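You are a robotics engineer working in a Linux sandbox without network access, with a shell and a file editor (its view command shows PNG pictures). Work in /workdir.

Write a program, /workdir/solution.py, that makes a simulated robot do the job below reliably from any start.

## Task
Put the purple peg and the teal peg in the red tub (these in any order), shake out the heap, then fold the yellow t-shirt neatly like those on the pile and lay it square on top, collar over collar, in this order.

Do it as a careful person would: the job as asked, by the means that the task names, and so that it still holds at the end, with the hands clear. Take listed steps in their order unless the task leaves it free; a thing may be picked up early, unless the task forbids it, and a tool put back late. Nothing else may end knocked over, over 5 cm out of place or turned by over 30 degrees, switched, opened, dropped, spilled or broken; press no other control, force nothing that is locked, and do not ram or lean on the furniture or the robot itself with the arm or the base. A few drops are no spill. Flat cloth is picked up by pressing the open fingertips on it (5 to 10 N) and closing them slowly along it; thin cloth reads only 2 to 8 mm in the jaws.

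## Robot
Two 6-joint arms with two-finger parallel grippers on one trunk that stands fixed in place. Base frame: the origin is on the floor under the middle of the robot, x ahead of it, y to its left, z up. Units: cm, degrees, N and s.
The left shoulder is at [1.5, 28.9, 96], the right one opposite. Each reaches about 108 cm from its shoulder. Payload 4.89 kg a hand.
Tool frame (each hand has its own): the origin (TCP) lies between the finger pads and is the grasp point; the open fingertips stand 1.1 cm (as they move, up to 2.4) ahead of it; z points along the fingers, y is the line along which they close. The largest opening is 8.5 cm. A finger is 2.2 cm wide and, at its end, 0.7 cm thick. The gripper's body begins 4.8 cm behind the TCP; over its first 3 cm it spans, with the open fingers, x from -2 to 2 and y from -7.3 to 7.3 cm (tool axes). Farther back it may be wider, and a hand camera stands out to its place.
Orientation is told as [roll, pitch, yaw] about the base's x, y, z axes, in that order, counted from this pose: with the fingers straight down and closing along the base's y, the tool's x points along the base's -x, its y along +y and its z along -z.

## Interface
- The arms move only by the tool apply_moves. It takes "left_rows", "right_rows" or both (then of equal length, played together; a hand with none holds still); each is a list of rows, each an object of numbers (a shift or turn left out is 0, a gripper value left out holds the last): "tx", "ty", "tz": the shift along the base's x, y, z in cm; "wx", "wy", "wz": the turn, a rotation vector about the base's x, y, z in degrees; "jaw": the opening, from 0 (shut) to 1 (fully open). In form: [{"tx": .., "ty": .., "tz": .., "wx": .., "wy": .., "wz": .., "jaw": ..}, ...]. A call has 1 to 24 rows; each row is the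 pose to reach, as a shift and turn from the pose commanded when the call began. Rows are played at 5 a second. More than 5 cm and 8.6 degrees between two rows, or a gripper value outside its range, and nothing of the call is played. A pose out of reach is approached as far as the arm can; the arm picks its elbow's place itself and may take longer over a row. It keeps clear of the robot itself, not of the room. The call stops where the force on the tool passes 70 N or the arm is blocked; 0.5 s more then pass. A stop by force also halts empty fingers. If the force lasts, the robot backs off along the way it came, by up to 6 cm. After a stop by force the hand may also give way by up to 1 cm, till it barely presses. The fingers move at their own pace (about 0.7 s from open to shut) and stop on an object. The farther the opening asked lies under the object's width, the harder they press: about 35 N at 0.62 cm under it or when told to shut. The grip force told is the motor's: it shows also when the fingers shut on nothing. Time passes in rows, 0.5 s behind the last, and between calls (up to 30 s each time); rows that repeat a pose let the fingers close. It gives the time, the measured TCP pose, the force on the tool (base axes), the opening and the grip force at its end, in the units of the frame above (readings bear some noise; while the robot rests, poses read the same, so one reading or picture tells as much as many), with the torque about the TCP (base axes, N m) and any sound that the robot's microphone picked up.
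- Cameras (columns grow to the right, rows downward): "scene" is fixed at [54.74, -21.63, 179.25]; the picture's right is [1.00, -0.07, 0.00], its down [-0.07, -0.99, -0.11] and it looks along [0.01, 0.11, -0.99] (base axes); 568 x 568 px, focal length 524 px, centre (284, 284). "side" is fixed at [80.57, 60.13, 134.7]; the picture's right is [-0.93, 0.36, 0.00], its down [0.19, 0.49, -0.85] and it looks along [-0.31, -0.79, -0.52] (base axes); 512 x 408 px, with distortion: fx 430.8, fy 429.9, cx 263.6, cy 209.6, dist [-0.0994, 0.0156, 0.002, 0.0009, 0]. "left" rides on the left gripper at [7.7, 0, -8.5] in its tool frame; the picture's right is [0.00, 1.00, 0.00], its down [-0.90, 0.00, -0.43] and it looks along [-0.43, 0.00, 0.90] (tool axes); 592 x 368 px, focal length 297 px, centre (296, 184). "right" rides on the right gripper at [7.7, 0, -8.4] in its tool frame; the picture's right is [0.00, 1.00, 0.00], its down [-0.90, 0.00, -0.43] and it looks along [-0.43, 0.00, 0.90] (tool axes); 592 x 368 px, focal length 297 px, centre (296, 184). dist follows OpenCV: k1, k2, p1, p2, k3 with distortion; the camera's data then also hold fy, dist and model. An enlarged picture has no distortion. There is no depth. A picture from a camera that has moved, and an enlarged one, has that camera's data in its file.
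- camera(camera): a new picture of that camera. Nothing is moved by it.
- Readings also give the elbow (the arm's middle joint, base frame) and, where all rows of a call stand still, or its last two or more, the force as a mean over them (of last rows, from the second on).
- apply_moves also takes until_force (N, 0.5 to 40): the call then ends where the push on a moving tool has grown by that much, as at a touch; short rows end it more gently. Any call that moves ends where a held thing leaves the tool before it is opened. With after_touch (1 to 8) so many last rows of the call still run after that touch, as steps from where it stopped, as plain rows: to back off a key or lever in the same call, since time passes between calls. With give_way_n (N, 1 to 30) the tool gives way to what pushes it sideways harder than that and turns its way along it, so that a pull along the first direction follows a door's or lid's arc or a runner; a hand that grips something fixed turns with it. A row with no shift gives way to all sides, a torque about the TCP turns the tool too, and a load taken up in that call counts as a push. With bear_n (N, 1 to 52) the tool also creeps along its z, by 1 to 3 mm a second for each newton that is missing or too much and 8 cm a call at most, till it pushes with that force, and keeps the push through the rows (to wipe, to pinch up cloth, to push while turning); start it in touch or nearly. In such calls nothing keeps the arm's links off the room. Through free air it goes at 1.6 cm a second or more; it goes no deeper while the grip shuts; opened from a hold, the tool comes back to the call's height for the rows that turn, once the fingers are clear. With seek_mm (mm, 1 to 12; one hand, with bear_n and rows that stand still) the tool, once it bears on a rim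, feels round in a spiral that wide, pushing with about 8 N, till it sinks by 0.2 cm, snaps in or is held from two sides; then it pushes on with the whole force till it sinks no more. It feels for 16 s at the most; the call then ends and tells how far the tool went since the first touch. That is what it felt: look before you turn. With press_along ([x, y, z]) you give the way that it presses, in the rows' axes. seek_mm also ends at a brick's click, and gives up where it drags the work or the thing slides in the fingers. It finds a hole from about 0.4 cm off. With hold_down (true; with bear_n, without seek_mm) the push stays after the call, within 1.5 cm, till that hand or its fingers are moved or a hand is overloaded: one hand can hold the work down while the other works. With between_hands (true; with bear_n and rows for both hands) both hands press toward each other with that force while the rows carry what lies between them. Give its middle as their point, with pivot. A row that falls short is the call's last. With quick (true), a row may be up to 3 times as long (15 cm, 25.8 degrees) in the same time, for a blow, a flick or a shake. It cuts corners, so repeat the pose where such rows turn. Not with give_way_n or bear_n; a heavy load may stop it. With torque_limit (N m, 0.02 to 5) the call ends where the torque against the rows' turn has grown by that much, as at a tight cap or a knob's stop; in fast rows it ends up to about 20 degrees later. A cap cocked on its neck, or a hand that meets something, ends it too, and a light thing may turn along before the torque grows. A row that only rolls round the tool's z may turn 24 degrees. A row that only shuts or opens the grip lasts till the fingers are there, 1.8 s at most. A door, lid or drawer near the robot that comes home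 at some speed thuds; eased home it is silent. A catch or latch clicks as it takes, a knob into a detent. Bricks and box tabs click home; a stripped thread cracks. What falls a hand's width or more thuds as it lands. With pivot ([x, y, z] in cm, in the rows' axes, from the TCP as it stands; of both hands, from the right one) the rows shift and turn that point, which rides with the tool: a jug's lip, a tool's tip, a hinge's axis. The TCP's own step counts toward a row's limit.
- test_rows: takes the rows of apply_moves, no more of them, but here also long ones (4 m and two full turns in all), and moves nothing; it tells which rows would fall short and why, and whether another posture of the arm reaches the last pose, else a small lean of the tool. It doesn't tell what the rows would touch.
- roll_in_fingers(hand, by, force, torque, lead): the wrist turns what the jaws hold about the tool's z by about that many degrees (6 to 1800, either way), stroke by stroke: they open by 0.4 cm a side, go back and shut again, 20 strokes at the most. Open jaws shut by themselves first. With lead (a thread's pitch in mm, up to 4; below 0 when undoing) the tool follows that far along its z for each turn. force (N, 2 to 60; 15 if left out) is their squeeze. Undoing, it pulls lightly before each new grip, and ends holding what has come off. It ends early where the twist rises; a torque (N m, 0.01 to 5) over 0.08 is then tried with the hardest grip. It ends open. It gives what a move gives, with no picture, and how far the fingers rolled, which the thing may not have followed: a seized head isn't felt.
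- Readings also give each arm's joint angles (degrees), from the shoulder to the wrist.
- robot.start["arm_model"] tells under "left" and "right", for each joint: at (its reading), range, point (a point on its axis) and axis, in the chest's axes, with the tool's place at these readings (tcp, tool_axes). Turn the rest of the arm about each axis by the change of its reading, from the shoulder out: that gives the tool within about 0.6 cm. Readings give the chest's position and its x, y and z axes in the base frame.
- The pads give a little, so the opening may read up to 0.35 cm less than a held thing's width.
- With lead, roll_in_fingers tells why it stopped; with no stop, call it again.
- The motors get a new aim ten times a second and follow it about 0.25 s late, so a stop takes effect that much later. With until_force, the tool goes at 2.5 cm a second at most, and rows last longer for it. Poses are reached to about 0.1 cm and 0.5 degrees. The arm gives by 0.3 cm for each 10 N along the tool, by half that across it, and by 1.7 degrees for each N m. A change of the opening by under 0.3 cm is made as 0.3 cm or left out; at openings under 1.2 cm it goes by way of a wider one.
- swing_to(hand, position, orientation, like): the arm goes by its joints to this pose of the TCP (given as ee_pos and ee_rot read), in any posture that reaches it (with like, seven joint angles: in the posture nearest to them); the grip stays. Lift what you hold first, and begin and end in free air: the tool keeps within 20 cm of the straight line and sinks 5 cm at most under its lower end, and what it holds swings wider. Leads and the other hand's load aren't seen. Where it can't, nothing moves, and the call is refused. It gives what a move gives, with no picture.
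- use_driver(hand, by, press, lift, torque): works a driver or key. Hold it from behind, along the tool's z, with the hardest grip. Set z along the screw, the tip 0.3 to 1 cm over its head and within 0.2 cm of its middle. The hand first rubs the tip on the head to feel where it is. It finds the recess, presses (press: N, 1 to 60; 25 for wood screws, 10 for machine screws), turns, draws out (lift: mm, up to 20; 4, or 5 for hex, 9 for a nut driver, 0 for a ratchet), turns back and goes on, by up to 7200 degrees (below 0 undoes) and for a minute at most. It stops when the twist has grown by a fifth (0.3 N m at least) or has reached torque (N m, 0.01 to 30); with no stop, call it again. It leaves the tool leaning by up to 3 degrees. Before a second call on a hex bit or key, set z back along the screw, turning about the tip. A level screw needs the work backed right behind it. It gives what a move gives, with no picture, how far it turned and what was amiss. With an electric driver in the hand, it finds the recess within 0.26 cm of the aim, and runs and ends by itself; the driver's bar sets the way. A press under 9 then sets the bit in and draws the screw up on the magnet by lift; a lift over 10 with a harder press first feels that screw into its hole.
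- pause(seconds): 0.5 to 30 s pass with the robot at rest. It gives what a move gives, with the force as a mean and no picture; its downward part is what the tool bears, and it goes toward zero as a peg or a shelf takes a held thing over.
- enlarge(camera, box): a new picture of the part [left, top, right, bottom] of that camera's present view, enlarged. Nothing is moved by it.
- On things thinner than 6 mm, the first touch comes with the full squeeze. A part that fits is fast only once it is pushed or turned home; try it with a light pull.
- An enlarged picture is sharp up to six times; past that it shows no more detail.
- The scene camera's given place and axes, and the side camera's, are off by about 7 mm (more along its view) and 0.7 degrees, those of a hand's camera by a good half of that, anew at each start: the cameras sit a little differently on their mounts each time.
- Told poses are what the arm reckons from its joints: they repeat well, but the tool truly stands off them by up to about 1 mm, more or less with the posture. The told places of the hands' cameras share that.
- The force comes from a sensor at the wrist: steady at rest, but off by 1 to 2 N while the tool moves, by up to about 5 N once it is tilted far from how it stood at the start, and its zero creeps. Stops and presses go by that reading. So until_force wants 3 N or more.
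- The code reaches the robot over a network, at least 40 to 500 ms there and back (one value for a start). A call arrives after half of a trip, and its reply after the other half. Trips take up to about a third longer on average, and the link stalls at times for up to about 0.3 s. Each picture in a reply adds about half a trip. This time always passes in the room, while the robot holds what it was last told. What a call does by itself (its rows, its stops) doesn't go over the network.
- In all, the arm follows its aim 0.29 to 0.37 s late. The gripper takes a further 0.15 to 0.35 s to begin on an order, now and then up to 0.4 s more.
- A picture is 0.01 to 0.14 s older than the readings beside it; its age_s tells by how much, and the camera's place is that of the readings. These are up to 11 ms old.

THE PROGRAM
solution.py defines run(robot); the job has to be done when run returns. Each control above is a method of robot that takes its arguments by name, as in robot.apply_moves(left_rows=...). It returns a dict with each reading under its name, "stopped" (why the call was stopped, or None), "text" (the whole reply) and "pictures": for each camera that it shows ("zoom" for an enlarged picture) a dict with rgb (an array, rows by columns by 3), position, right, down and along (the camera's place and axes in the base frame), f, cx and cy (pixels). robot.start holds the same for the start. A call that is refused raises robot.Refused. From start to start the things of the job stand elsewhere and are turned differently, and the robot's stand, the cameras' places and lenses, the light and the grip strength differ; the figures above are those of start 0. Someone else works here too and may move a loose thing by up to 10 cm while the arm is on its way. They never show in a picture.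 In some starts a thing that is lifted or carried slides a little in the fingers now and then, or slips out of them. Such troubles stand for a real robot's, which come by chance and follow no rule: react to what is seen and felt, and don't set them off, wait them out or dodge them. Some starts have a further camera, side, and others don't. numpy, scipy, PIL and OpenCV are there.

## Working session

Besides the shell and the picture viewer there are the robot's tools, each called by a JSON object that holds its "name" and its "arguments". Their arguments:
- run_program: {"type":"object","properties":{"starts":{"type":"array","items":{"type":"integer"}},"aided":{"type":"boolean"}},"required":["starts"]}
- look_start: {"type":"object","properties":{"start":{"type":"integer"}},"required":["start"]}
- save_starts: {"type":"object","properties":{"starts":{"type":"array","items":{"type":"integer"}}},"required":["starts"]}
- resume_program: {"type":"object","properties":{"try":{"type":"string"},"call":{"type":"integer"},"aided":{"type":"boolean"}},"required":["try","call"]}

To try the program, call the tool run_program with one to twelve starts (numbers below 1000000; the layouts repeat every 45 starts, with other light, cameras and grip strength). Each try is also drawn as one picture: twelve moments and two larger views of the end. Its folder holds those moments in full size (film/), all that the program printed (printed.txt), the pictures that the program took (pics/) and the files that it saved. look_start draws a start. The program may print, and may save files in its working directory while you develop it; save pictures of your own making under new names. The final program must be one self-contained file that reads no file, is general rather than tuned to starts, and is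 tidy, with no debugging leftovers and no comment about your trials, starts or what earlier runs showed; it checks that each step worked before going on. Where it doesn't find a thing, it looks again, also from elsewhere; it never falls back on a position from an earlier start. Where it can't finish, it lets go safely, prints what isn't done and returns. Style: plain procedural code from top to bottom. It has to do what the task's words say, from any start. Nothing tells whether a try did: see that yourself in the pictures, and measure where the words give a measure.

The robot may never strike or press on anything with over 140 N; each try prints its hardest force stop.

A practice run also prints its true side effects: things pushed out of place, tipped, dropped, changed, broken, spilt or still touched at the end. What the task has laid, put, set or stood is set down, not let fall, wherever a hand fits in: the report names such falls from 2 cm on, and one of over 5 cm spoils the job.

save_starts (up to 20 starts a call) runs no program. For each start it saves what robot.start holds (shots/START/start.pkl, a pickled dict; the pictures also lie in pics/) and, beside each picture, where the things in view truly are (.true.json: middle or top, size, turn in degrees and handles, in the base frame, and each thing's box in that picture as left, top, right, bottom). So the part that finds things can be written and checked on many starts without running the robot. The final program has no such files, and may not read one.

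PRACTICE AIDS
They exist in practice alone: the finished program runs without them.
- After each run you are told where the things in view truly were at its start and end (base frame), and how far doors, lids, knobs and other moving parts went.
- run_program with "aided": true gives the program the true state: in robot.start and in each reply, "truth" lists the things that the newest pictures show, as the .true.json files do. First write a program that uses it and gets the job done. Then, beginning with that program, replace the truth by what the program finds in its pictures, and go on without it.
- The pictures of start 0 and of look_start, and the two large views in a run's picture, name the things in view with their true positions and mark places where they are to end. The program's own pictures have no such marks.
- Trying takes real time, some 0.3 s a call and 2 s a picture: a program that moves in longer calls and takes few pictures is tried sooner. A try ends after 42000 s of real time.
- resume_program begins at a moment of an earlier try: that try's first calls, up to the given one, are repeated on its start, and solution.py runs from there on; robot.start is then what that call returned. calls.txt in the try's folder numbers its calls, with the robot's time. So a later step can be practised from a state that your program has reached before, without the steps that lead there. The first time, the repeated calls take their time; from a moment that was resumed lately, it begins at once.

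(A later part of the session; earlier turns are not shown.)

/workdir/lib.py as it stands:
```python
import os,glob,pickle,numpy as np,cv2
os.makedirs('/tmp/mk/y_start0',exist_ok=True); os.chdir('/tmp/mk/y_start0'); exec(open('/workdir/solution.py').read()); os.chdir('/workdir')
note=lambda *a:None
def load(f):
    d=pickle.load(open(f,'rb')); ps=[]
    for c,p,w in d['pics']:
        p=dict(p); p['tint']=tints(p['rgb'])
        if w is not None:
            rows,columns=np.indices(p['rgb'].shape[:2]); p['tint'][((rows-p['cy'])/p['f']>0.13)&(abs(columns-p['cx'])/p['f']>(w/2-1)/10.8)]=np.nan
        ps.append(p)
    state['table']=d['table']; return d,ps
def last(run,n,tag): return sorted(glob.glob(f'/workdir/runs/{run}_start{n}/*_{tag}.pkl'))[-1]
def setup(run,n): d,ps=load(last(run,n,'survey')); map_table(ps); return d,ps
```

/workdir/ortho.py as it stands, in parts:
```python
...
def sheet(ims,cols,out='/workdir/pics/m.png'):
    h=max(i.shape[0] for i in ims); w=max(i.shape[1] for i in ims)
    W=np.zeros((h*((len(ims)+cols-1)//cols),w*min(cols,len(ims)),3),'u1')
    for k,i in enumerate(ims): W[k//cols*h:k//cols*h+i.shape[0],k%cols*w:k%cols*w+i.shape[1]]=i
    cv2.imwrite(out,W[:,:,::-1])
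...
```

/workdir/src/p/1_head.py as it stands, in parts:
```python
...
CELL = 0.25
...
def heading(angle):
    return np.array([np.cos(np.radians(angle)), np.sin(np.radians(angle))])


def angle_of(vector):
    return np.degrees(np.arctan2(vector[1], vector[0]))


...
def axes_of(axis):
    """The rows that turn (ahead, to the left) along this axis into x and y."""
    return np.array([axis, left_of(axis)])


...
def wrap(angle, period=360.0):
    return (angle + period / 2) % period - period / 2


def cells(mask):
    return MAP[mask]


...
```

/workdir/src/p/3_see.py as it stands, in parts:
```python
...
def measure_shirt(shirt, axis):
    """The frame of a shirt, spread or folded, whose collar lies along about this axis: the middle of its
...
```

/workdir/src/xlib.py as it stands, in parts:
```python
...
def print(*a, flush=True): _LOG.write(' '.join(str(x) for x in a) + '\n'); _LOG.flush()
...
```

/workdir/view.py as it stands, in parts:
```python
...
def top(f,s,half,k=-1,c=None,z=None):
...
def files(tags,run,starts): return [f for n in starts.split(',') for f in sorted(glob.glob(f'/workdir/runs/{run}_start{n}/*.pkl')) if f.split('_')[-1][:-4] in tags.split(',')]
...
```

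```bash
cd /workdir; cat > /tmp/tug8.py <<'EOF'
exec(open('/workdir/lib.py').read())
np.set_printoptions(precision=2,suppress=True,linewidth=220,floatmode='fixed',sign=' ')
D=pickle.load(open('/tmp/tugdata.pkl','rb'))
def errs(d,p):
    R=axes_of(p['axis']); m=np.unpackbits(d['mask']).reshape(480,600)>0
    P=(cells(m)-p['middle'])@R.T; laid=measure_shirt(m,p['axis'])
    mid=np.percentile(P,(0.5,99.5),axis=0).mean(0)
    return np.array([*mid,wrap(angle_of(laid['axis'])-angle_of(p['axis']))]),P.mean(0)
X=[];Y=[]
for a,b in zip(D,D[1:]):
    if a['tug'] is None or b['n']!=a['n']: continue
    p=a['pile']; R=axes_of(p['axis']); t=a['tug']; side=int(t[0]); way=R@(t[10:12]-t[3:5])
    (e0,c0),(e1,c1)=errs(a,p),errs(b,p)
    X.append([-way[0],side*way[1],1]); Y.append(np.r_[(e1-e0)*[1,side,side],(c1-c0)*[1,side]]); print(a['n'],side,way,e0,e1,Y[-1])
X,Y=np.array(X),np.array(Y)
A=np.linalg.lstsq(X,Y,rcond=None)[0]; print(A); print((X@A-Y).std(0))
for s in (0,0.4,0.8):
    X2=X[:,:2]-[s,0]; A=np.linalg.lstsq(X2,Y,rcond=None)[0]; print(s,A,np.sqrt(((X2@A-Y)**2).mean(0)))
E=[]
for d in D:
    if d['i']==0:
        e,c=errs(d,d['pile']); E.append(np.r_[e,c]); print(d['run'],d['n'],e,c)
E=np.array(E); print(E.mean(0),E.std(0))
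EOF
python3 /tmp/tug8.py
```

```text
497 1 [-3.11  0.04] [ 0.63  0.04  3.30] [-0.29  0.91  4.26] [-0.92  0.87  0.96 -1.14  0.79]
498 1 [-3.09  1.04] [ 0.34 -0.64 -0.17] [-0.89  0.05 -0.61] [-1.23  0.70 -0.44 -1.15  0.76]
506 1 [-1.54  3.48] [-0.67  0.33 18.61] [-2.31  1.93  5.86] [ -1.65   1.60 -12.75  -1.77   1.83]
514 1 [-3.82  0.67] [ 0.48 -1.11 -1.76] [-1.01  0.13  0.68] [-1.49  1.24  2.45 -1.42  0.98]
516 1 [-3.47  0.43] [-0.04 -0.04 -0.54] [-1.82  1.04  0.80] [-1.78  1.08  1.35 -2.07  0.97]
520 1 [-4.18  2.95] [ 0.49 -1.96  1.03] [-2.12 -0.51 -7.65] [-2.61  1.45 -8.68 -2.12  1.96]
520 -1 [-1.53 -2.48] [-2.12 -0.51 -7.65] [-2.70 -1.09 -0.91] [-0.58  0.58 -6.74 -0.91  0.88]
524 1 [-4.74  0.76] [ 1.32 -1.26 -1.63] [-0.84  0.58  1.10] [-2.16  1.85  2.74 -2.19  1.54]
525 1 [-1.55  4.70] [-1.96 -0.39 19.74] [-3.37  0.95  4.56] [ -1.41   1.34 -15.17  -1.37   1.55]
526 1 [-3.29  1.19] [ 0.51 -0.58 -0.77] [-1.87  0.51 -2.21] [-2.37  1.08 -1.44 -2.17  1.16]
526 -1 [-1.64 -1.47] [-1.87  0.51 -2.21] [-2.98 -0.13  0.36] [-1.12  0.64 -2.57 -1.42  0.85]
528 1 [-1.57  2.52] [-0.69  0.16  9.96] [-1.73  1.23  4.82] [-1.04  1.07 -5.14 -1.32  1.35]
529 1 [-7.61  1.97] [ 4.36 -2.32 -1.37] [-0.72 -0.20 -2.93] [-5.08  2.11 -1.56 -4.73  2.22]
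529 -1 [-1.55 -2.47] [-0.72 -0.20 -2.93] [-1.13 -0.47 -4.84] [-0.40  0.26  1.92 -0.36  0.40]
[[-0.68  0.25  0.24 -0.57  0.24]
 [-0.32  0.17 -3.76 -0.23  0.29]
 [ 0.98  0.04  3.07  0.44 -0.05]]
[ 0.36  0.29  2.51  0.42  0.26]
0 [[-0.52  0.26  0.76 -0.49  0.23]
 [-0.12  0.18 -3.13 -0.14  0.28]] [ 0.48  0.29  2.69  0.44  0.26]
0.4 [[-0.56  0.28  0.80 -0.53  0.25]
 [-0.16  0.21 -3.05 -0.18  0.30]] [ 0.44  0.30  2.73  0.42  0.26]
0.8 [[-0.60  0.30  0.82 -0.57  0.27]
 [-0.22  0.23 -2.95 -0.23  0.33]] [ 0.40  0.31  2.78  0.42  0.27]
018 363 [-1.11  0.96  8.84] [-1.07  0.51]
018 368 [-0.06 -0.58 -1.09] [ 0.25 -0.44]
018 369 [ 1.09 -0.35 -1.30] [ 1.42 -0.23]
018 371 [-0.46  0.61  7.95] [-0.20 -0.08]
018 373 [ 0.42  0.01 -0.09] [ 0.93 -0.06]
018 376 [ 0.16 -0.38 -1.61] [ 0.50 -0.29]
018 377 [ 0.42 -0.33  4.30] [ 1.03 -0.84]
018 380 [ 1.18 -0.28 -1.25] [ 1.37 -0.25]
018 385 [ 0.65  1.27  6.53] [ 0.73  0.63]
018 386 [ 0.21  1.65  8.58] [ 0.13  1.26]
018 389 [-0.63  0.69  2.80] [-0.55  0.58]
019 406 [-0.35  0.02  0.42] [ 0.25  0.02]
019 407 [ 0.97  0.00  3.59] [ 1.19 -0.18]
019 408 [-0.75  1.66  9.27] [-0.25  0.99]
019 409 [ 1.55 -0.52 -2.08] [ 1.77 -0.31]
019 416 [-0.29  2.71  9.16] [-0.44  1.99]
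019 420 [ 0.33 -1.27 -1.98] [ 0.41 -0.99]
019 424 [ 1.00  0.02 -3.40] [ 1.19  0.19]
019 426 [-0.47  0.33  1.60] [-0.19  0.13]
019 431 [-0.16  0.98  6.81] [ 0.26  0.35]
019 434 [ 0.97 -0.89 -0.96] [ 1.28 -0.77]
020 30 [-0.42  0.51 11.25] [ 0.19 -0.42]
020 31 [ 0.51  0.19  1.28] [ 0.67 -0.03]
020 32 [ 1.08 -2.01 -8.31] [ 1.20 -1.55]
020 33 [-1.17  1.99 12.67] [-1.14  1.34]
020 34 [-0.03 -1.25 -2.25] [ 0.40 -1.06]
020 453 [ 0.27 -0.51 -0.17] [ 0.78 -0.57]
020 461 [-0.54  2.59 13.66] [-0.60  1.62]
020 463 [-0.35 -0.24 -3.10] [ 0.47 -0.17]
020 471 [-0.62  0.39  2.83] [-0.27  0.12]
020 475 [ 1.91 -0.42  0.98] [ 2.29 -0.46]
020 476 [ 0.18 -0.54 -1.77] [ 0.46 -0.35]
020 479 [-0.12 -1.51 -0.81] [-0.05 -1.71]
021 497 [ 0.63  0.04  3.30] [ 0.82 -0.32]
021 498 [ 0.34 -0.64 -0.17] [ 0.55 -0.72]
021 506 [-0.67  0.33 18.61] [-0.51 -0.33]
021 514 [ 0.48 -1.11 -1.76] [ 0.70 -0.99]
021 516 [-0.04 -0.04 -0.54] [ 0.57 -0.11]
021 520 [ 0.49 -1.96  1.03] [ 0.88 -2.00]
021 524 [ 1.32 -1.26 -1.63] [ 1.64 -1.02]
021 525 [-1.96 -0.39 19.74] [-1.91 -1.04]
021 526 [ 0.51 -0.58 -0.77] [ 0.92 -0.50]
021 528 [-0.69  0.16  9.96] [-0.50 -0.60]
021 529 [ 4.36 -2.32 -1.37] [ 4.50 -2.03]
[ 0.23 -0.05  2.93  0.50 -0.24] [ 1.00  1.10  6.02  1.02  0.86]
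```

```bash
cd /workdir; for d in runs/01[6-9]_start* runs/02*_start*; do a=$(grep -c "^frame" $d/log.txt); m=$(grep -E "^(MISHAP|MISSED|TROUBLE)" $d/log.txt | cut -c1-60 | tr '\n' ';'); if [ "$a" != 1 -o -n "$m" ]; then echo "$(basename $d) lay2=$a $m"; fi; done; grep -vE "^  \.|TRUTH|TIGHT" runs/021_start527/log.txt | cut -c1-230 | tail -62; cat /tmp/s5.py
```

```text
016_start270 lay2=1 TROUBLE an edge of the shirt lies 3.3 cm off the pile's Trac;
016_start274 lay2=1 MISSED the fingers came down on something;MISSED a hand fell short of its goal;MISSED stopped in row 13 (right hand): the force on the tool;MISSED stopped in row 13 (right hand): the force on the tool;TROUBLE a side of the shirt would not fold in Traceback (mos;
016_start280 lay2=1 MISHAP stopped in row 2 (right hand): the held thing left th;
016_start284 lay2=1 TROUBLE an edge of the shirt lies 3.2 cm off the pile's Trac;
016_start290 lay2=1 TROUBLE an edge of the shirt lies 3.3 cm off the pile's Trac;
017_start27 lay2=1 TROUBLE an edge of the shirt lies 2.7 cm off the pile's Trac;
017_start28 lay2=1 TROUBLE an edge of the shirt lies 4.7 cm off the pile's Trac;
017_start29 lay2=1 TROUBLE an edge of the shirt lies 3.1 cm off the pile's Trac;
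017_start315 lay2=1 TROUBLE an edge of the shirt lies 4.0 cm off the pile's Trac;
017_start318 lay2=1 MISHAP stopped in row 5 (right hand): the held thing left th;MISHAP stopped in row 6 (right hand): the held thing left th;MISHAP stopped in row 4 (right hand): the held thing left th;
017_start319 lay2=1 TROUBLE an edge of the shirt lies 3.6 cm off the pile's Trac;
017_start323 lay2=1 TROUBLE an edge of the shirt lies 3.4 cm off the pile's Trac;
017_start326 lay2=1 TROUBLE an edge of the shirt lies 5.1 cm off the pile's Trac;
017_start329 lay2=1 MISHAP stopped in row 11 (right hand): the held thing left t;
017_start335 lay2=1 MISHAP stopped in row 2 (right hand): the held thing left th;TROUBLE an edge of the shirt lies 4.0 cm off the pile's Trac;
017_start337 lay2=1 TROUBLE an edge of the shirt lies 2.9 cm off the pile's Trac;
018_start364 lay2=1 MISHAP a hand fell short of its goal;MISHAP stopped in row 3 (left hand): the force on the tool p;MISHAP stopped in row 13 (right hand): the held thing left t;TROUBLE the shirt would not lie flat Traceback (most recent ;
018_start371 lay2=1 MISHAP stopped in row 10 (right hand): the held thing left t;
018_start376 lay2=1 MISSED the fingers caught no cloth;
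018_start386 lay2=1 MISHAP the peg is not in the fingers;
018_start389 lay2=1 MISSED stopped in row 4 (left hand): the arm was blocked (fo;
019_start407 lay2=1 MISHAP stopped in row 2 (right hand): the held thing left th;MISHAP stopped in row 12 (right hand): the held thing left t;
019_start408 lay2=1 MISSED the fingers came down on something;
019_start412 lay2=1 MISHAP forced;MISHAP stopped in row 12 (left hand): the held thing left th;MISHAP stopped in row 15 (left hand): the held thing left th;MISHAP the shirt is still wrapped up;MISHAP stopped in row 15 (right hand): the held thing left t;MISSED the fingers caught no cloth;MISSED the fingers caught no cloth;MISHAP the fingers caught no cloth;MISSED the fingers caught no cloth;MISSED the fingers caught no cloth;MISHAP the fingers caught no cloth;TROUBLE the shirt would not lie flat Traceback (most recent ;
019_start416 lay2=1 TROUBLE an edge of the shirt lies 4.8 cm off the pile's Trac;
019_start417 lay2=5 MISHAP forced;MISHAP the cloth slipped out of the fingers;MISHAP stopped in row 14 (left hand): the held thing left th;TROUBLE the shirt would not lie flat Traceback (most recent ;
019_start420 lay2=1 MISHAP the peg is not in the fingers;MISHAP stopped in row 7 (right hand): the held thing left th;MISSED the fingers came down on something;
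020_start30 lay2=1 MISHAP stopped in row 2 (right hand): the held thing left th;
020_start31 lay2=1 MISHAP stopped in row 7 (right hand): the held thing left th;
020_start32 lay2=1 TROUBLE an edge of the shirt lies 3.1 cm off the pile's Trac;
020_start33 lay2=1 TROUBLE an edge of the shirt lies 2.9 cm off the pile's Trac;
020_start34 lay2=3 MISHAP stopped in row 4 (right hand): the held thing left th;
020_start453 lay2=1 TROUBLE an edge of the shirt lies 3.2 cm off the pile's Trac;
020_start461 lay2=1 TROUBLE an edge of the shirt lies 4.2 cm off the pile's Trac;
020_start475 lay2=1 TROUBLE an edge of the shirt lies 2.6 cm off the pile's Trac;
020_start476 lay2=1 MISHAP the peg is not in the fingers;MISHAP stopped in row 13 (right hand): the held thing left t;
021_start497 lay2=1 MISSED the fingers caught no cloth;
021_start506 lay2=1 MISHAP the peg is not in the fingers;
021_start520 lay2=1 TROUBLE an edge of the shirt lies 3.1 cm off the pile's Trac;
021_start525 lay2=1 TROUBLE an edge of the shirt lies 3.6 cm off the pile's Trac;
021_start526 lay2=1 TROUBLE an edge of the shirt lies 3.1 cm off the pile's Trac;
021_start527 lay2=3 MISHAP the cloth slipped out of the fingers;MISHAP the cloth slipped out of the fingers;MISHAP the swing was cut short;TROUBLE the shirt would not lie flat Traceback (most recent ;
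021_start528 lay2=1 MISHAP the peg is not in the fingers;
table by sight 74.84
table by touch 74 [ 65. -10.]
purple {middle:[ 68. -19.] axis:<11.3> length:8.482 width:1.765}
tub {middle:[48.9  8.2] axis:<122.5> length:15.21 width:9.165}
teal {middle:[ 87.5 -28.4] axis:<45.0> length:8.309 width:1.591}
tub {middle:[48.9  8.2] axis:<122.5> length:15.19 width:9.146}
pegs [True True]
collar detail 0.0144 0.0052
pile {origin:[100.1 -42.4] axis:<53.0> width:17.49 length:21 middle:[106.8 -33.4] sides:[8.917 8.907] area:357.5 height:4}
collar detail 0.0144 0.0052
pile {origin:[100.  -42.4] axis:<53.1> width:17.44 length:21.05 middle:[106.8 -33.4] sides:[8.924 8.876] area:356.6 height:4}
collar detail 0.0158 0.0057
pile felt {origin:[100.1 -42.4] axis:<53.2> width:17.51 length:21.15 middle:[106.9 -33.4] sides:[9.004 8.894] area:360.3 height:3.827}
site 0.5282 [ 74. -22.] 90
ends {left:[72.5  3.7] right:[91.   0.1]}
MISHAP the cloth slipped out of the fingers
site 0.4032 [ 72. -24.] 90
ends {left:[63. -1.] right:[79.9 -2.8]}
MISHAP the cloth slipped out of the fingers
site 0.2752 [ 72. -24.] 90
ends {left:[67.3 -4.3] right:[85.5 -4. ]}
area 453 0
print 1.625 0 1.438 22.62
site 0.5875 [61. -3.] 0
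hem [[ 56.  -16.5] [ 78.2 -10.5]] True
swing {left:[ 97.   11.6 119.  -90.   35.  -15.    0. ] right:[ 97.  -17.6 119.  -90.   35.    0.    0. ]} {left:[ 63.7  11.1  75.3 -90.   25.    0.    0. ] right:[ 63.7 -17.1  75.3 -90.   25.    0.    0. ]} [0 0]
frame {origin:[62.5 -3.9] axis:<-4.5> width:35.61 length:36.53 middle:[80.7 -5.3] sides:[22.1 18.36] area:1034}
widths [31.9 33.4 33.6 34.9 36.2 37.4 39.4]
site 0.3261 [ 74. -22.] 90
sleeves {left:[84.8 15.9] right:[ 82.  -15.4]}
area 846.6 612.5
print 2.625 0 0 4.125
site 0.1486 [62. -4.] 0
hem [[64.3 -1.4] [94.3 -4.2]] True
swing {left:[ 98.   11.7 119.  -90.   40.   -5.    0. ] right:[ 98.  -19.7 119.  -90.   35.    5.    0. ]} {left:[ 64.7  11.2  75.3 -90.   30.    0.    0. ] right:[ 64.7 -19.2  75.3 -90.   25.    0.    0. ]} [0 0]
frame {origin:[ 63. -10.] axis:<12.2> width:32.35 length:38.22 middle:[81.7 -5.9] sides:[21.82 16.71] area:1183}
widths [28.6 37.9 37.3 35.3 32.3 31.9 31.3]
site 0.44 [ 74. -22.] 90
sleeves {left:[81.3 11.2] right:[ 86.7 -18. ]}
area 705.6 612.5
print 0 0 0 0
site 0.3117 [61. -3.] 0
hem [[54.3 -7.3] [ 93.6 -10. ]] True
swing {left:[ 97.   16.2 119.  -90.   35.   -5.    0. ] right:[ 97.  -22.2 119.  -90.   35.    0.    0. ]} {left:[ 63.7  15.7  75.3 -90.   25.   10.    0. ] right:[ 63.7 -21.7  75.3 -90.   25.    0.    0. ]} [0 0]
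frame {origin:[65.2 -1.2] axis:<-4.9> width:32.46 length:30.51 middle:[80.4 -2.5] sides:[19.51 21.62] area:1022}
widths [37.6 31.4 30.6 30.9 31.2 31.7 31.7]
site 0.3762 [ 74. -22.] 90
sleeves {left:[84.1 13.4] right:[ 81.  -17.4]}
area 910.5 0
print 10.5 0 0 0
site 0.3165 [61. -3.] 0
hem [[50.4 -5.2] [95.1 -4.1]] False
swing {left:[ 97.   19.1 119.   80.1  35.    0.    0. ] right:[ 97.  -25.1 119.   90.1  30.   10.    0. ]} {left:[63.7 18.6 75.3 80.1 30.   0.   0. ] right:[ 63.7 -24.6  75.3  90.1  25.    5.    0. ]} [1.58 0]
MISHAP the swing was cut short
TROUBLE the shirt would not lie flat Traceback (most recent call last):
  File "solution.py", line 1439, in run
    shirt, frame = shake_out()
                   ~~~~~~~~~^^
  File "solution.py", line 1097, in shake_out
    raise GiveUp("the shirt would not lie flat")
<run_path>.GiveUp: the shirt would not lie flat

import sys; sys.path.insert(0,'/workdir')
from view import *
fs=files('heap,lay1,lay2',sys.argv[1],sys.argv[2])
sheet([top(f,5,32) for f in fs],5)
```

```bash
cd /workdir; cat view.py | head -40; cat > /tmp/s6.py <<'EOF'
import sys; sys.path.insert(0,'/workdir')
from view import *
fs=[]
for a in sys.argv[1:]:
    r,n=a.split('/'); fs+=files('heap,lay1,lay2',r,n)
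sheet([top(f,3,34) for f in fs],9)
EOF
python3 /tmp/s6.py 021/527 019/417 020/34 019/412 018/364
```

```text
"""view.py cols px/cm half tag[,tag] run start[,start] [cam index]: top views of the snapshots"""
import pickle,sys,glob,cv2,numpy as np
from ortho import ortho,sheet
def top(f,s,half,k=-1,c=None,z=None):
    d=pickle.load(open(f,'rb')); t=(d['truth'] or {}).get('yellow t-shirt'); tag=f.split('_')[-1][:-4]
    m=None if d['mask'] is None else np.unpackbits(d['mask']).reshape(480,600)
    if tag in('laid','pile'): c=d['pile']['middle']; z=79.5 if tag=='laid' else 78
    if c is None: c=np.argwhere(m).mean(0)/4+[20,-85] if m is not None else t['centre'][:2]
    c=np.round(c); x0,y1=c[0]-half,c[1]+half
    im=ortho(d['pics'][k][1],x0,c[0]+half,c[1]-half,y1,s,z or 74.6).copy(); px=lambda q:(int((q[0]-x0)*s),int((y1-q[1])*s))
    for x in range(int(np.ceil(x0/10)*10),int(c[0]+half),10):
        cv2.putText(im,str(x),(int((x-x0)*s)-8,10),0,.33,(0,0,255))
        for y in range(int(np.floor(y1/10)*10),int(c[1]-half),-10):
            cv2.circle(im,px((x,y)),1,(0,0,255),-1); cv2.putText(im,str(y),(0,int((y1-y)*s)+4),0,.33,(0,0,255))
    if t:
        for q in list(t['own_corners'])+[t['neck']]: cv2.circle(im,px(q),2,(255,0,255),1)
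    cv2.putText(im,f.split('start')[-1][:-4],(3,im.shape[0]-5),0,.42,(200,0,200))
    return im
def files(tags,run,starts): return [f for n in starts.split(',') for f in sorted(glob.glob(f'/workdir/runs/{run}_start{n}/*.pkl')) if f.split('_')[-1][:-4] in tags.split(',')]
if __name__=='__main__':
    cols,s,half,tags,run,starts=sys.argv[1:7]; k=int(sys.argv[7]) if len(sys.argv)>7 else -1
    if half=='raw':
        ims=[]
        for f in files(tags,run,starts):
            ps=pickle.load(open(f,'rb'))['pics']
            for c,p,_ in (ps if len(sys.argv)<8 else [ps[k]]):
                im=cv2.resize(p['rgb'],None,fx=float(s),fy=float(s),interpolation=cv2.INTER_AREA); cv2.putText(im,f.split('start')[-1][:-4]+' '+c,(3,12),0,.42,(255,0,255)); ims.append(im)
        sheet(ims,int(cols))
    else: sheet([top(f,float(s),float(half),k) for f in files(tags,run,starts)],int(cols))
```

View /workdir/pics/m.png

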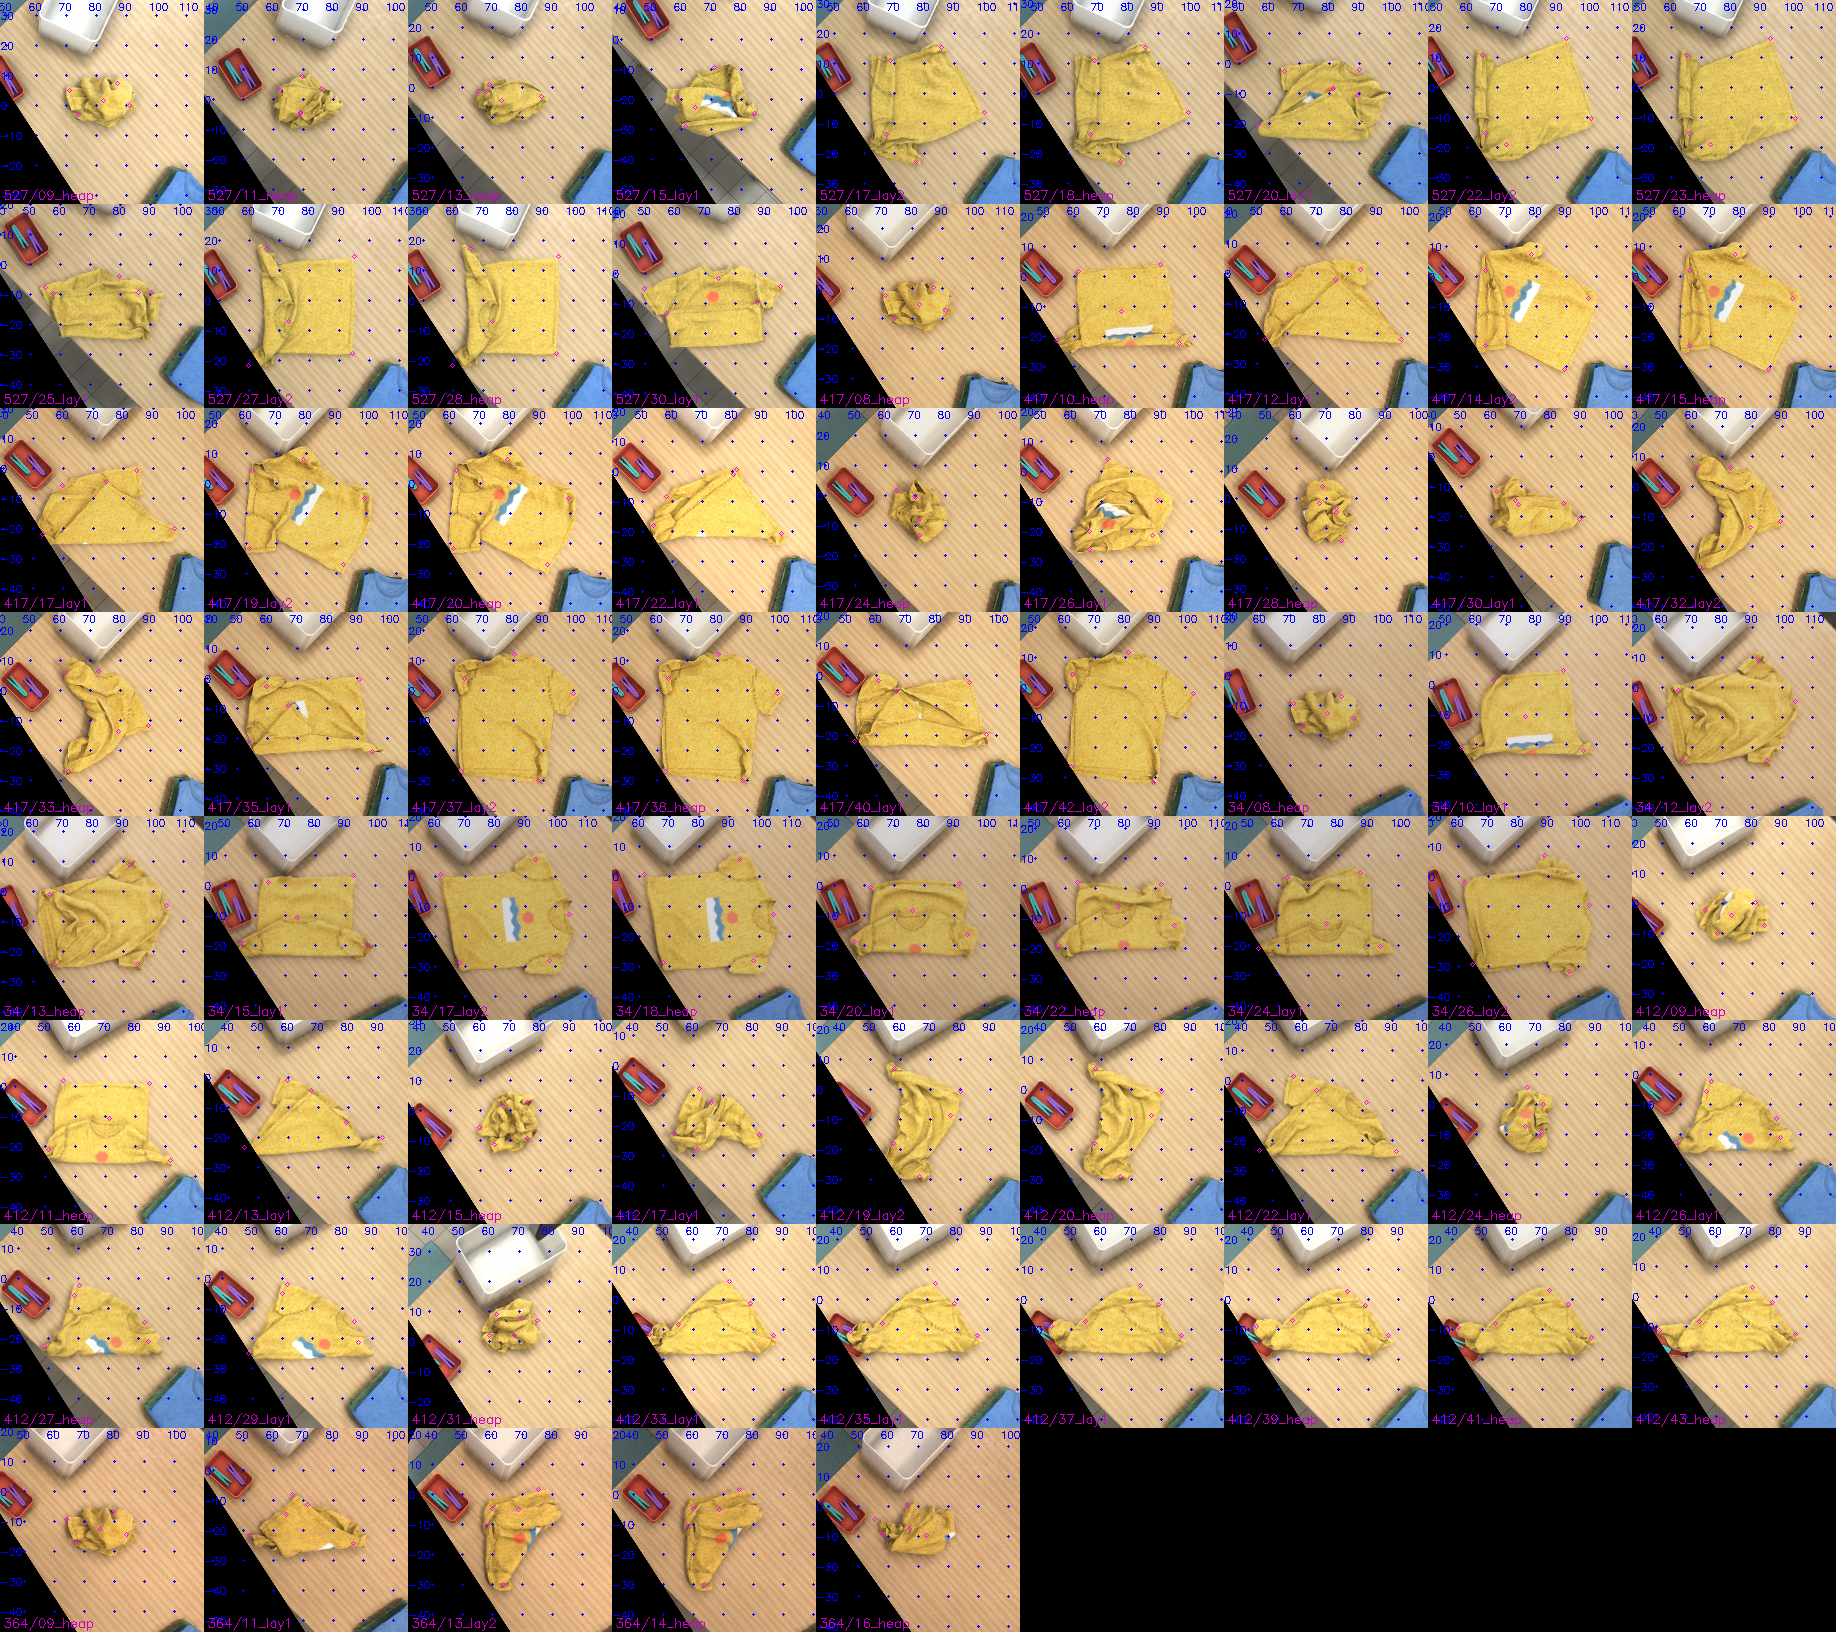

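```bash
cd /workdir; cat > /tmp/hem.py <<'EOF'
import sys
exec(open('/workdir/lib.py').read())
def likeness(points,angle,W,D=10):
    ahead,aside=axes_of(heading(angle))@points.T
    band=aside[ahead>ahead.max()-0.5-D]
    inside=(abs(band-band.mean())<W/2).sum()
    return inside/(W*(D+.5)/CELL**2+len(band)-inside)
for dn in sorted(glob.glob('/workdir/runs/01[6-9]_start*')+glob.glob('/workdir/runs/02*_start*')):
    fs=sorted(glob.glob(dn+'/*_lay1.pkl')+glob.glob(dn+'/*_lay2.pkl'))
    for f in fs:
        d=pickle.load(open(f,'rb')); P=cells(np.unpackbits(d['mask']).reshape(480,600)>0)
        A=np.arange(-180,180,3); s=np.array([likeness(P,a,1.8*d['pile']['width']) for a in A])
        pk=[i for i in range(len(A)) if s[i]>=max(s[(i+k)%len(A)] for k in range(-8,9)) and s[i]>0.7]
        if len(fs)>2 or len(sys.argv)>1: print(f[14:-4],' '.join('%d:%.2f'%(A[i],s[i]) for i in pk))
EOF
python3 /tmp/hem.py; python3 /tmp/hem.py all | head -70
```

```text
019_start412/13_lay1 -90:0.72 66:0.78 150:0.76
019_start412/17_lay1 -87:0.75 60:0.73
019_start412/19_lay2 -24:0.82 66:0.72
019_start412/22_lay1 33:0.73 72:0.84 156:0.75
019_start412/26_lay1 63:0.81 153:0.71
019_start412/29_lay1 66:0.83 150:0.82
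019_start412/33_lay1 -90:0.70 45:0.83 123:0.78
019_start412/35_lay1 -90:0.72 45:0.80 123:0.81
019_start412/37_lay1 45:0.81 117:0.79
019_start417/12_lay1 27:0.72 102:0.84 162:0.75
019_start417/14_lay2 -102:0.74 -27:0.87 48:0.77 177:0.93
019_start417/17_lay1 -90:0.73 102:0.87
019_start417/19_lay2 -27:0.82 54:0.77 111:0.72 174:0.92
019_start417/22_lay1 33:0.81 111:0.88
019_start417/26_lay1 -84:0.89 60:0.77 159:0.85
019_start417/30_lay1 -81:0.77 66:0.78
019_start417/32_lay2 -57:0.84 45:0.74
019_start417/35_lay1 -90:0.70 87:0.80 174:0.77
019_start417/37_lay2 -177:0.77 -96:0.94 57:0.84 99:0.83
019_start417/40_lay1 -93:0.70 87:0.71
019_start417/42_lay2 -177:0.71 -99:0.94 54:0.85 99:0.85
020_start34/10_lay1 18:0.82 96:0.86 156:0.74
020_start34/12_lay2 -171:0.82 -93:0.78 -27:0.80 39:0.76 111:0.71
020_start34/15_lay1 15:0.74 90:0.94 159:0.79
020_start34/17_lay2 -168:0.93 -93:0.77 -18:0.75 27:0.84
020_start34/20_lay1 15:0.71 87:0.91 156:0.72
020_start34/24_lay1 -90:0.80 18:0.79 99:0.85 159:0.74
020_start34/26_lay2 -174:0.95 -6:0.84 36:0.76 108:0.74
021_start527/15_lay1 
021_start527/17_lay2 -180:0.88 -54:0.75 33:0.88 102:0.76
021_start527/20_lay1 -93:0.85 93:0.83
021_start527/22_lay2 -177:0.86 -66:0.78 18:0.95
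021_start527/25_lay1 -93:0.91 69:0.83 105:0.79
021_start527/27_lay2 -81:0.74 0:0.95 81:0.72
021_start527/30_lay1 -87:0.96 75:0.76 108:0.79
016_start270/11_lay1 -93:0.77 87:0.95 165:0.84
016_start270/13_lay2 -21:0.80 24:0.75 177:0.94
016_start274/11_lay1 15:0.85 99:0.94
016_start274/13_lay2 -180:0.95 -27:0.86 27:0.86
017_start26/11_lay1 -126:0.72 -90:0.79 87:0.94
017_start26/13_lay2 -180:0.93 -18:0.79 24:0.80 99:0.71
017_start27/11_lay1 12:0.76 90:0.92
017_start27/13_lay2 -177:0.93 -21:0.86 30:0.85
017_start28/11_lay1 15:0.80 96:0.93 159:0.71
017_start28/13_lay2 -180:0.93 -24:0.85 24:0.86
017_start29/10_lay1 -99:0.75 84:0.94
017_start29/12_lay2 -177:0.93 -15:0.82 27:0.80
017_start315/10_lay1 -93:0.74 18:0.71 90:0.92 165:0.76
017_start315/12_lay2 -180:0.97 -21:0.82 21:0.82
017_start318/16_lay1 -93:0.75 15:0.73 90:0.94 165:0.84
017_start318/18_lay2 -180:0.96 -96:0.71 -21:0.76 21:0.73
017_start319/11_lay1 18:0.83 102:0.91
017_start319/13_lay2 -180:0.95 -24:0.86 27:0.86
017_start323/11_lay1 18:0.82 99:0.93
017_start323/13_lay2 -30:0.80 27:0.86 177:0.95
017_start326/11_lay1 15:0.81 93:0.96 177:0.77
017_start326/13_lay2 -180:0.95 -24:0.87 27:0.83
017_start329/13_lay1 -93:0.79 90:0.96 168:0.78
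017_start329/15_lay2 -99:0.73 -21:0.81 21:0.80 177:0.92
017_start335/13_lay1 15:0.83 96:0.94
017_start335/15_lay2 -180:0.95 -24:0.87 27:0.84
017_start337/11_lay1 -90:0.78 90:0.94 165:0.78
017_start337/13_lay2 -21:0.79 15:0.78 174:0.93
018_start363/10_lay1 -87:0.75 90:0.92 168:0.83
018_start363/12_lay2 -180:0.85 -99:0.71 -21:0.81 21:0.79
018_start364/11_lay1 -84:0.79 63:0.84
018_start364/13_lay2 -177:0.89 99:0.77
018_start368/11_lay1 -90:0.79 12:0.81 96:0.93
018_start368/13_lay2 -24:0.87 24:0.84 177:0.97
018_start369/10_lay1 -90:0.76 15:0.81 96:0.94
018_start369/12_lay2 -30:0.85 24:0.84 174:0.96
018_start371/13_lay1 -177:0.79 -93:0.84 15:0.84 93:0.94
018_start371/15_lay2 -21:0.86 24:0.85 177:0.95
018_start373/11_lay1 12:0.84 93:0.93
018_start373/13_lay2 -24:0.85 27:0.83 177:0.97
018_start376/13_lay1 -93:0.77 87:0.93 165:0.80
018_start376/15_lay2 -180:0.96 -96:0.71 -21:0.80 21:0.79
018_start377/11_lay1 -90:0.79 15:0.83 96:0.95
018_start377/13_lay2 -180:0.96 -24:0.85 27:0.86
018_start380/11_lay1 18:0.77 99:0.95
018_start380/13_lay2 -180:0.93 -24:0.86 27:0.85
018_start385/11_lay1 15:0.83 93:0.94 177:0.77
018_start385/13_lay2 -180:0.97 -24:0.86 21:0.79
018_start386/13_lay1 -132:0.79 -90:0.81 90:0.94
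018_start386/15_lay2 -99:0.72 -24:0.81 24:0.79 177:0.93
018_start389/10_lay1 -93:0.73 15:0.71 90:0.94 165:0.80
018_start389/12_lay2 -174:0.94 -12:0.81 27:0.80 105:0.71
019_start406/11_lay1 -90:0.78 12:0.83 96:0.94
019_start406/13_lay2 -180:0.97 -24:0.87 24:0.84
019_start407/14_lay1 15:0.83 96:0.92 177:0.77
019_start407/16_lay2 -102:0.75 -27:0.85 21:0.80 177:0.94
019_start408/10_lay1 -96:0.79 84:0.91 153:0.80
019_start408/12_lay2 -96:0.71 -18:0.82 96:0.72 177:0.93
019_start409/11_lay1 12:0.82 96:0.94
019_start409/13_lay2 -180:0.96 -27:0.87 12:0.79 96:0.73
019_start412/13_lay1 -90:0.72 66:0.78 150:0.76
019_start412/17_lay1 -87:0.75 60:0.73
019_start412/19_lay2 -24:0.82 66:0.72
019_start412/22_lay1 33:0.73 72:0.84 156:0.75
019_start412/26_lay1 63:0.81 153:0.71
019_start412/29_lay1 66:0.83 150:0.82
019_start412/33_lay1 -90:0.70 45:0.83 123:0.78
019_start412/35_lay1 -90:0.72 45:0.80 123:0.81
019_start412/37_lay1 45:0.81 117:0.79
019_start416/11_lay1 -93:0.82 15:0.82 93:0.95 177:0.79
```

```bash
cd /workdir; cat /tmp/nk3.py; python3 /tmp/nk3.py 2>&1 | tail -70
```

```text
import numpy as np,itertools
np.set_printoptions(precision=2,suppress=True,linewidth=220)
A=np.load('/tmp/nk2.npy'); A=A[:-1]
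names='sL sR tL tR aL aR len wid lnL lnR eL1 eL2 eR n0 n1 n2 run'.split(); D=dict(zip(names,A.T))
D['xL']=D['eL1']-D['lnL']; D['xR']=D['eR']-D['lnR']; D['off']=D['n2']-(D['eL2']-D['eR'])/2; D['W']=D['eL2']+D['eR']; D['dS']=D['sL']-D['sR']; D['dA']=D['aL']-D['aR']
def fit(y,fs):
    X=np.c_[tuple([np.ones(len(A))]+[D[f]-D[f].mean() for f in fs])]; w=np.linalg.lstsq(X,D[y],rcond=None)[0]; H=np.diag(X@np.linalg.pinv(X)); return ((D[y]-X@w)/(1-H)).std(),w
for y,F in (('xL','sL sR tL tR aL aR len wid dS dA'),('xR','sL sR tL tR aL aR len wid dS dA xL'),('n2','sL sR tL tR aL aR len wid dS dA'),('off','sL sR tL tR aL aR len wid dS dA xL'),('W','sL sR tL tR aL aR len wid dS dA xL')):
    print(y,'mean %.2f sd %.2f'%(D[y].mean(),D[y].std()))
    for k in (1,2,3):
        r=sorted([(fit(y,fs)[0],fs) for fs in itertools.combinations(F.split(),k)])[:2]
        for s,fs in r: print('   %.2f'%s,fs,fit(y,fs)[1])
xL mean -0.41 sd 0.61
   0.57 ('sR',) [-0.41  0.19]
   0.57 ('wid',) [-0.41 -0.46]
   0.52 ('aR', 'wid') [-0.41  0.17 -0.58]
   0.52 ('wid', 'dA') [-0.41 -0.46 -0.13]
   0.48 ('sL', 'aL', 'aR') [-0.41  0.42 -0.55  0.23]
   0.48 ('sL', 'aL', 'dA') [-0.41  0.42 -0.32 -0.23]
xR mean 0.27 sd 0.63
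   0.58 ('sL',) [0.27 0.14]
   0.60 ('sR',) [0.27 0.17]
   0.57 ('sL', 'tR') [ 0.27  0.14 -0.16]
   0.57 ('sR', 'dA') [0.27 0.22 0.12]
   0.57 ('sR', 'tL', 'aR') [ 0.27  0.34 -0.12 -0.2 ]
   0.57 ('sL', 'sR', 'tR') [ 0.27  0.12  0.08 -0.14]
n2 mean 0.81 sd 0.50
   0.46 ('aR',) [0.81 0.15]
   0.48 ('sR',) [0.81 0.15]
   0.45 ('sR', 'tR') [0.81 0.18 0.16]
   0.46 ('tL', 'aR') [ 0.81 -0.08  0.16]
   0.44 ('sL', 'tR', 'dA') [ 0.81  0.18  0.13 -0.17]
   0.45 ('sR', 'tL', 'tR') [ 0.81  0.17 -0.07  0.16]
off mean -0.33 sd 1.02
   0.85 ('aL',) [-0.33  0.35]
   0.88 ('sL',) [-0.33  0.29]
   0.73 ('sL', 'xL') [-0.33  0.31 -0.82]
   0.77 ('aL', 'xL') [-0.33  0.31 -0.62]
   0.72 ('sL', 'tR', 'xL') [-0.33  0.31  0.16 -0.74]
   0.73 ('sL', 'dA', 'xL') [-0.33  0.38 -0.12 -0.97]
W mean 16.60 sd 0.81
   0.74 ('xL',) [16.6   0.67]
   0.76 ('tR',) [16.6  -0.34]
   0.69 ('tR', 'xL') [16.6  -0.26  0.54]
   0.74 ('dA', 'xL') [16.6   0.06  0.74]
   0.70 ('tR', 'aL', 'xL') [16.6  -0.26  0.03  0.55]
   0.70 ('tR', 'len', 'xL') [16.6  -0.25  0.04  0.53]
```

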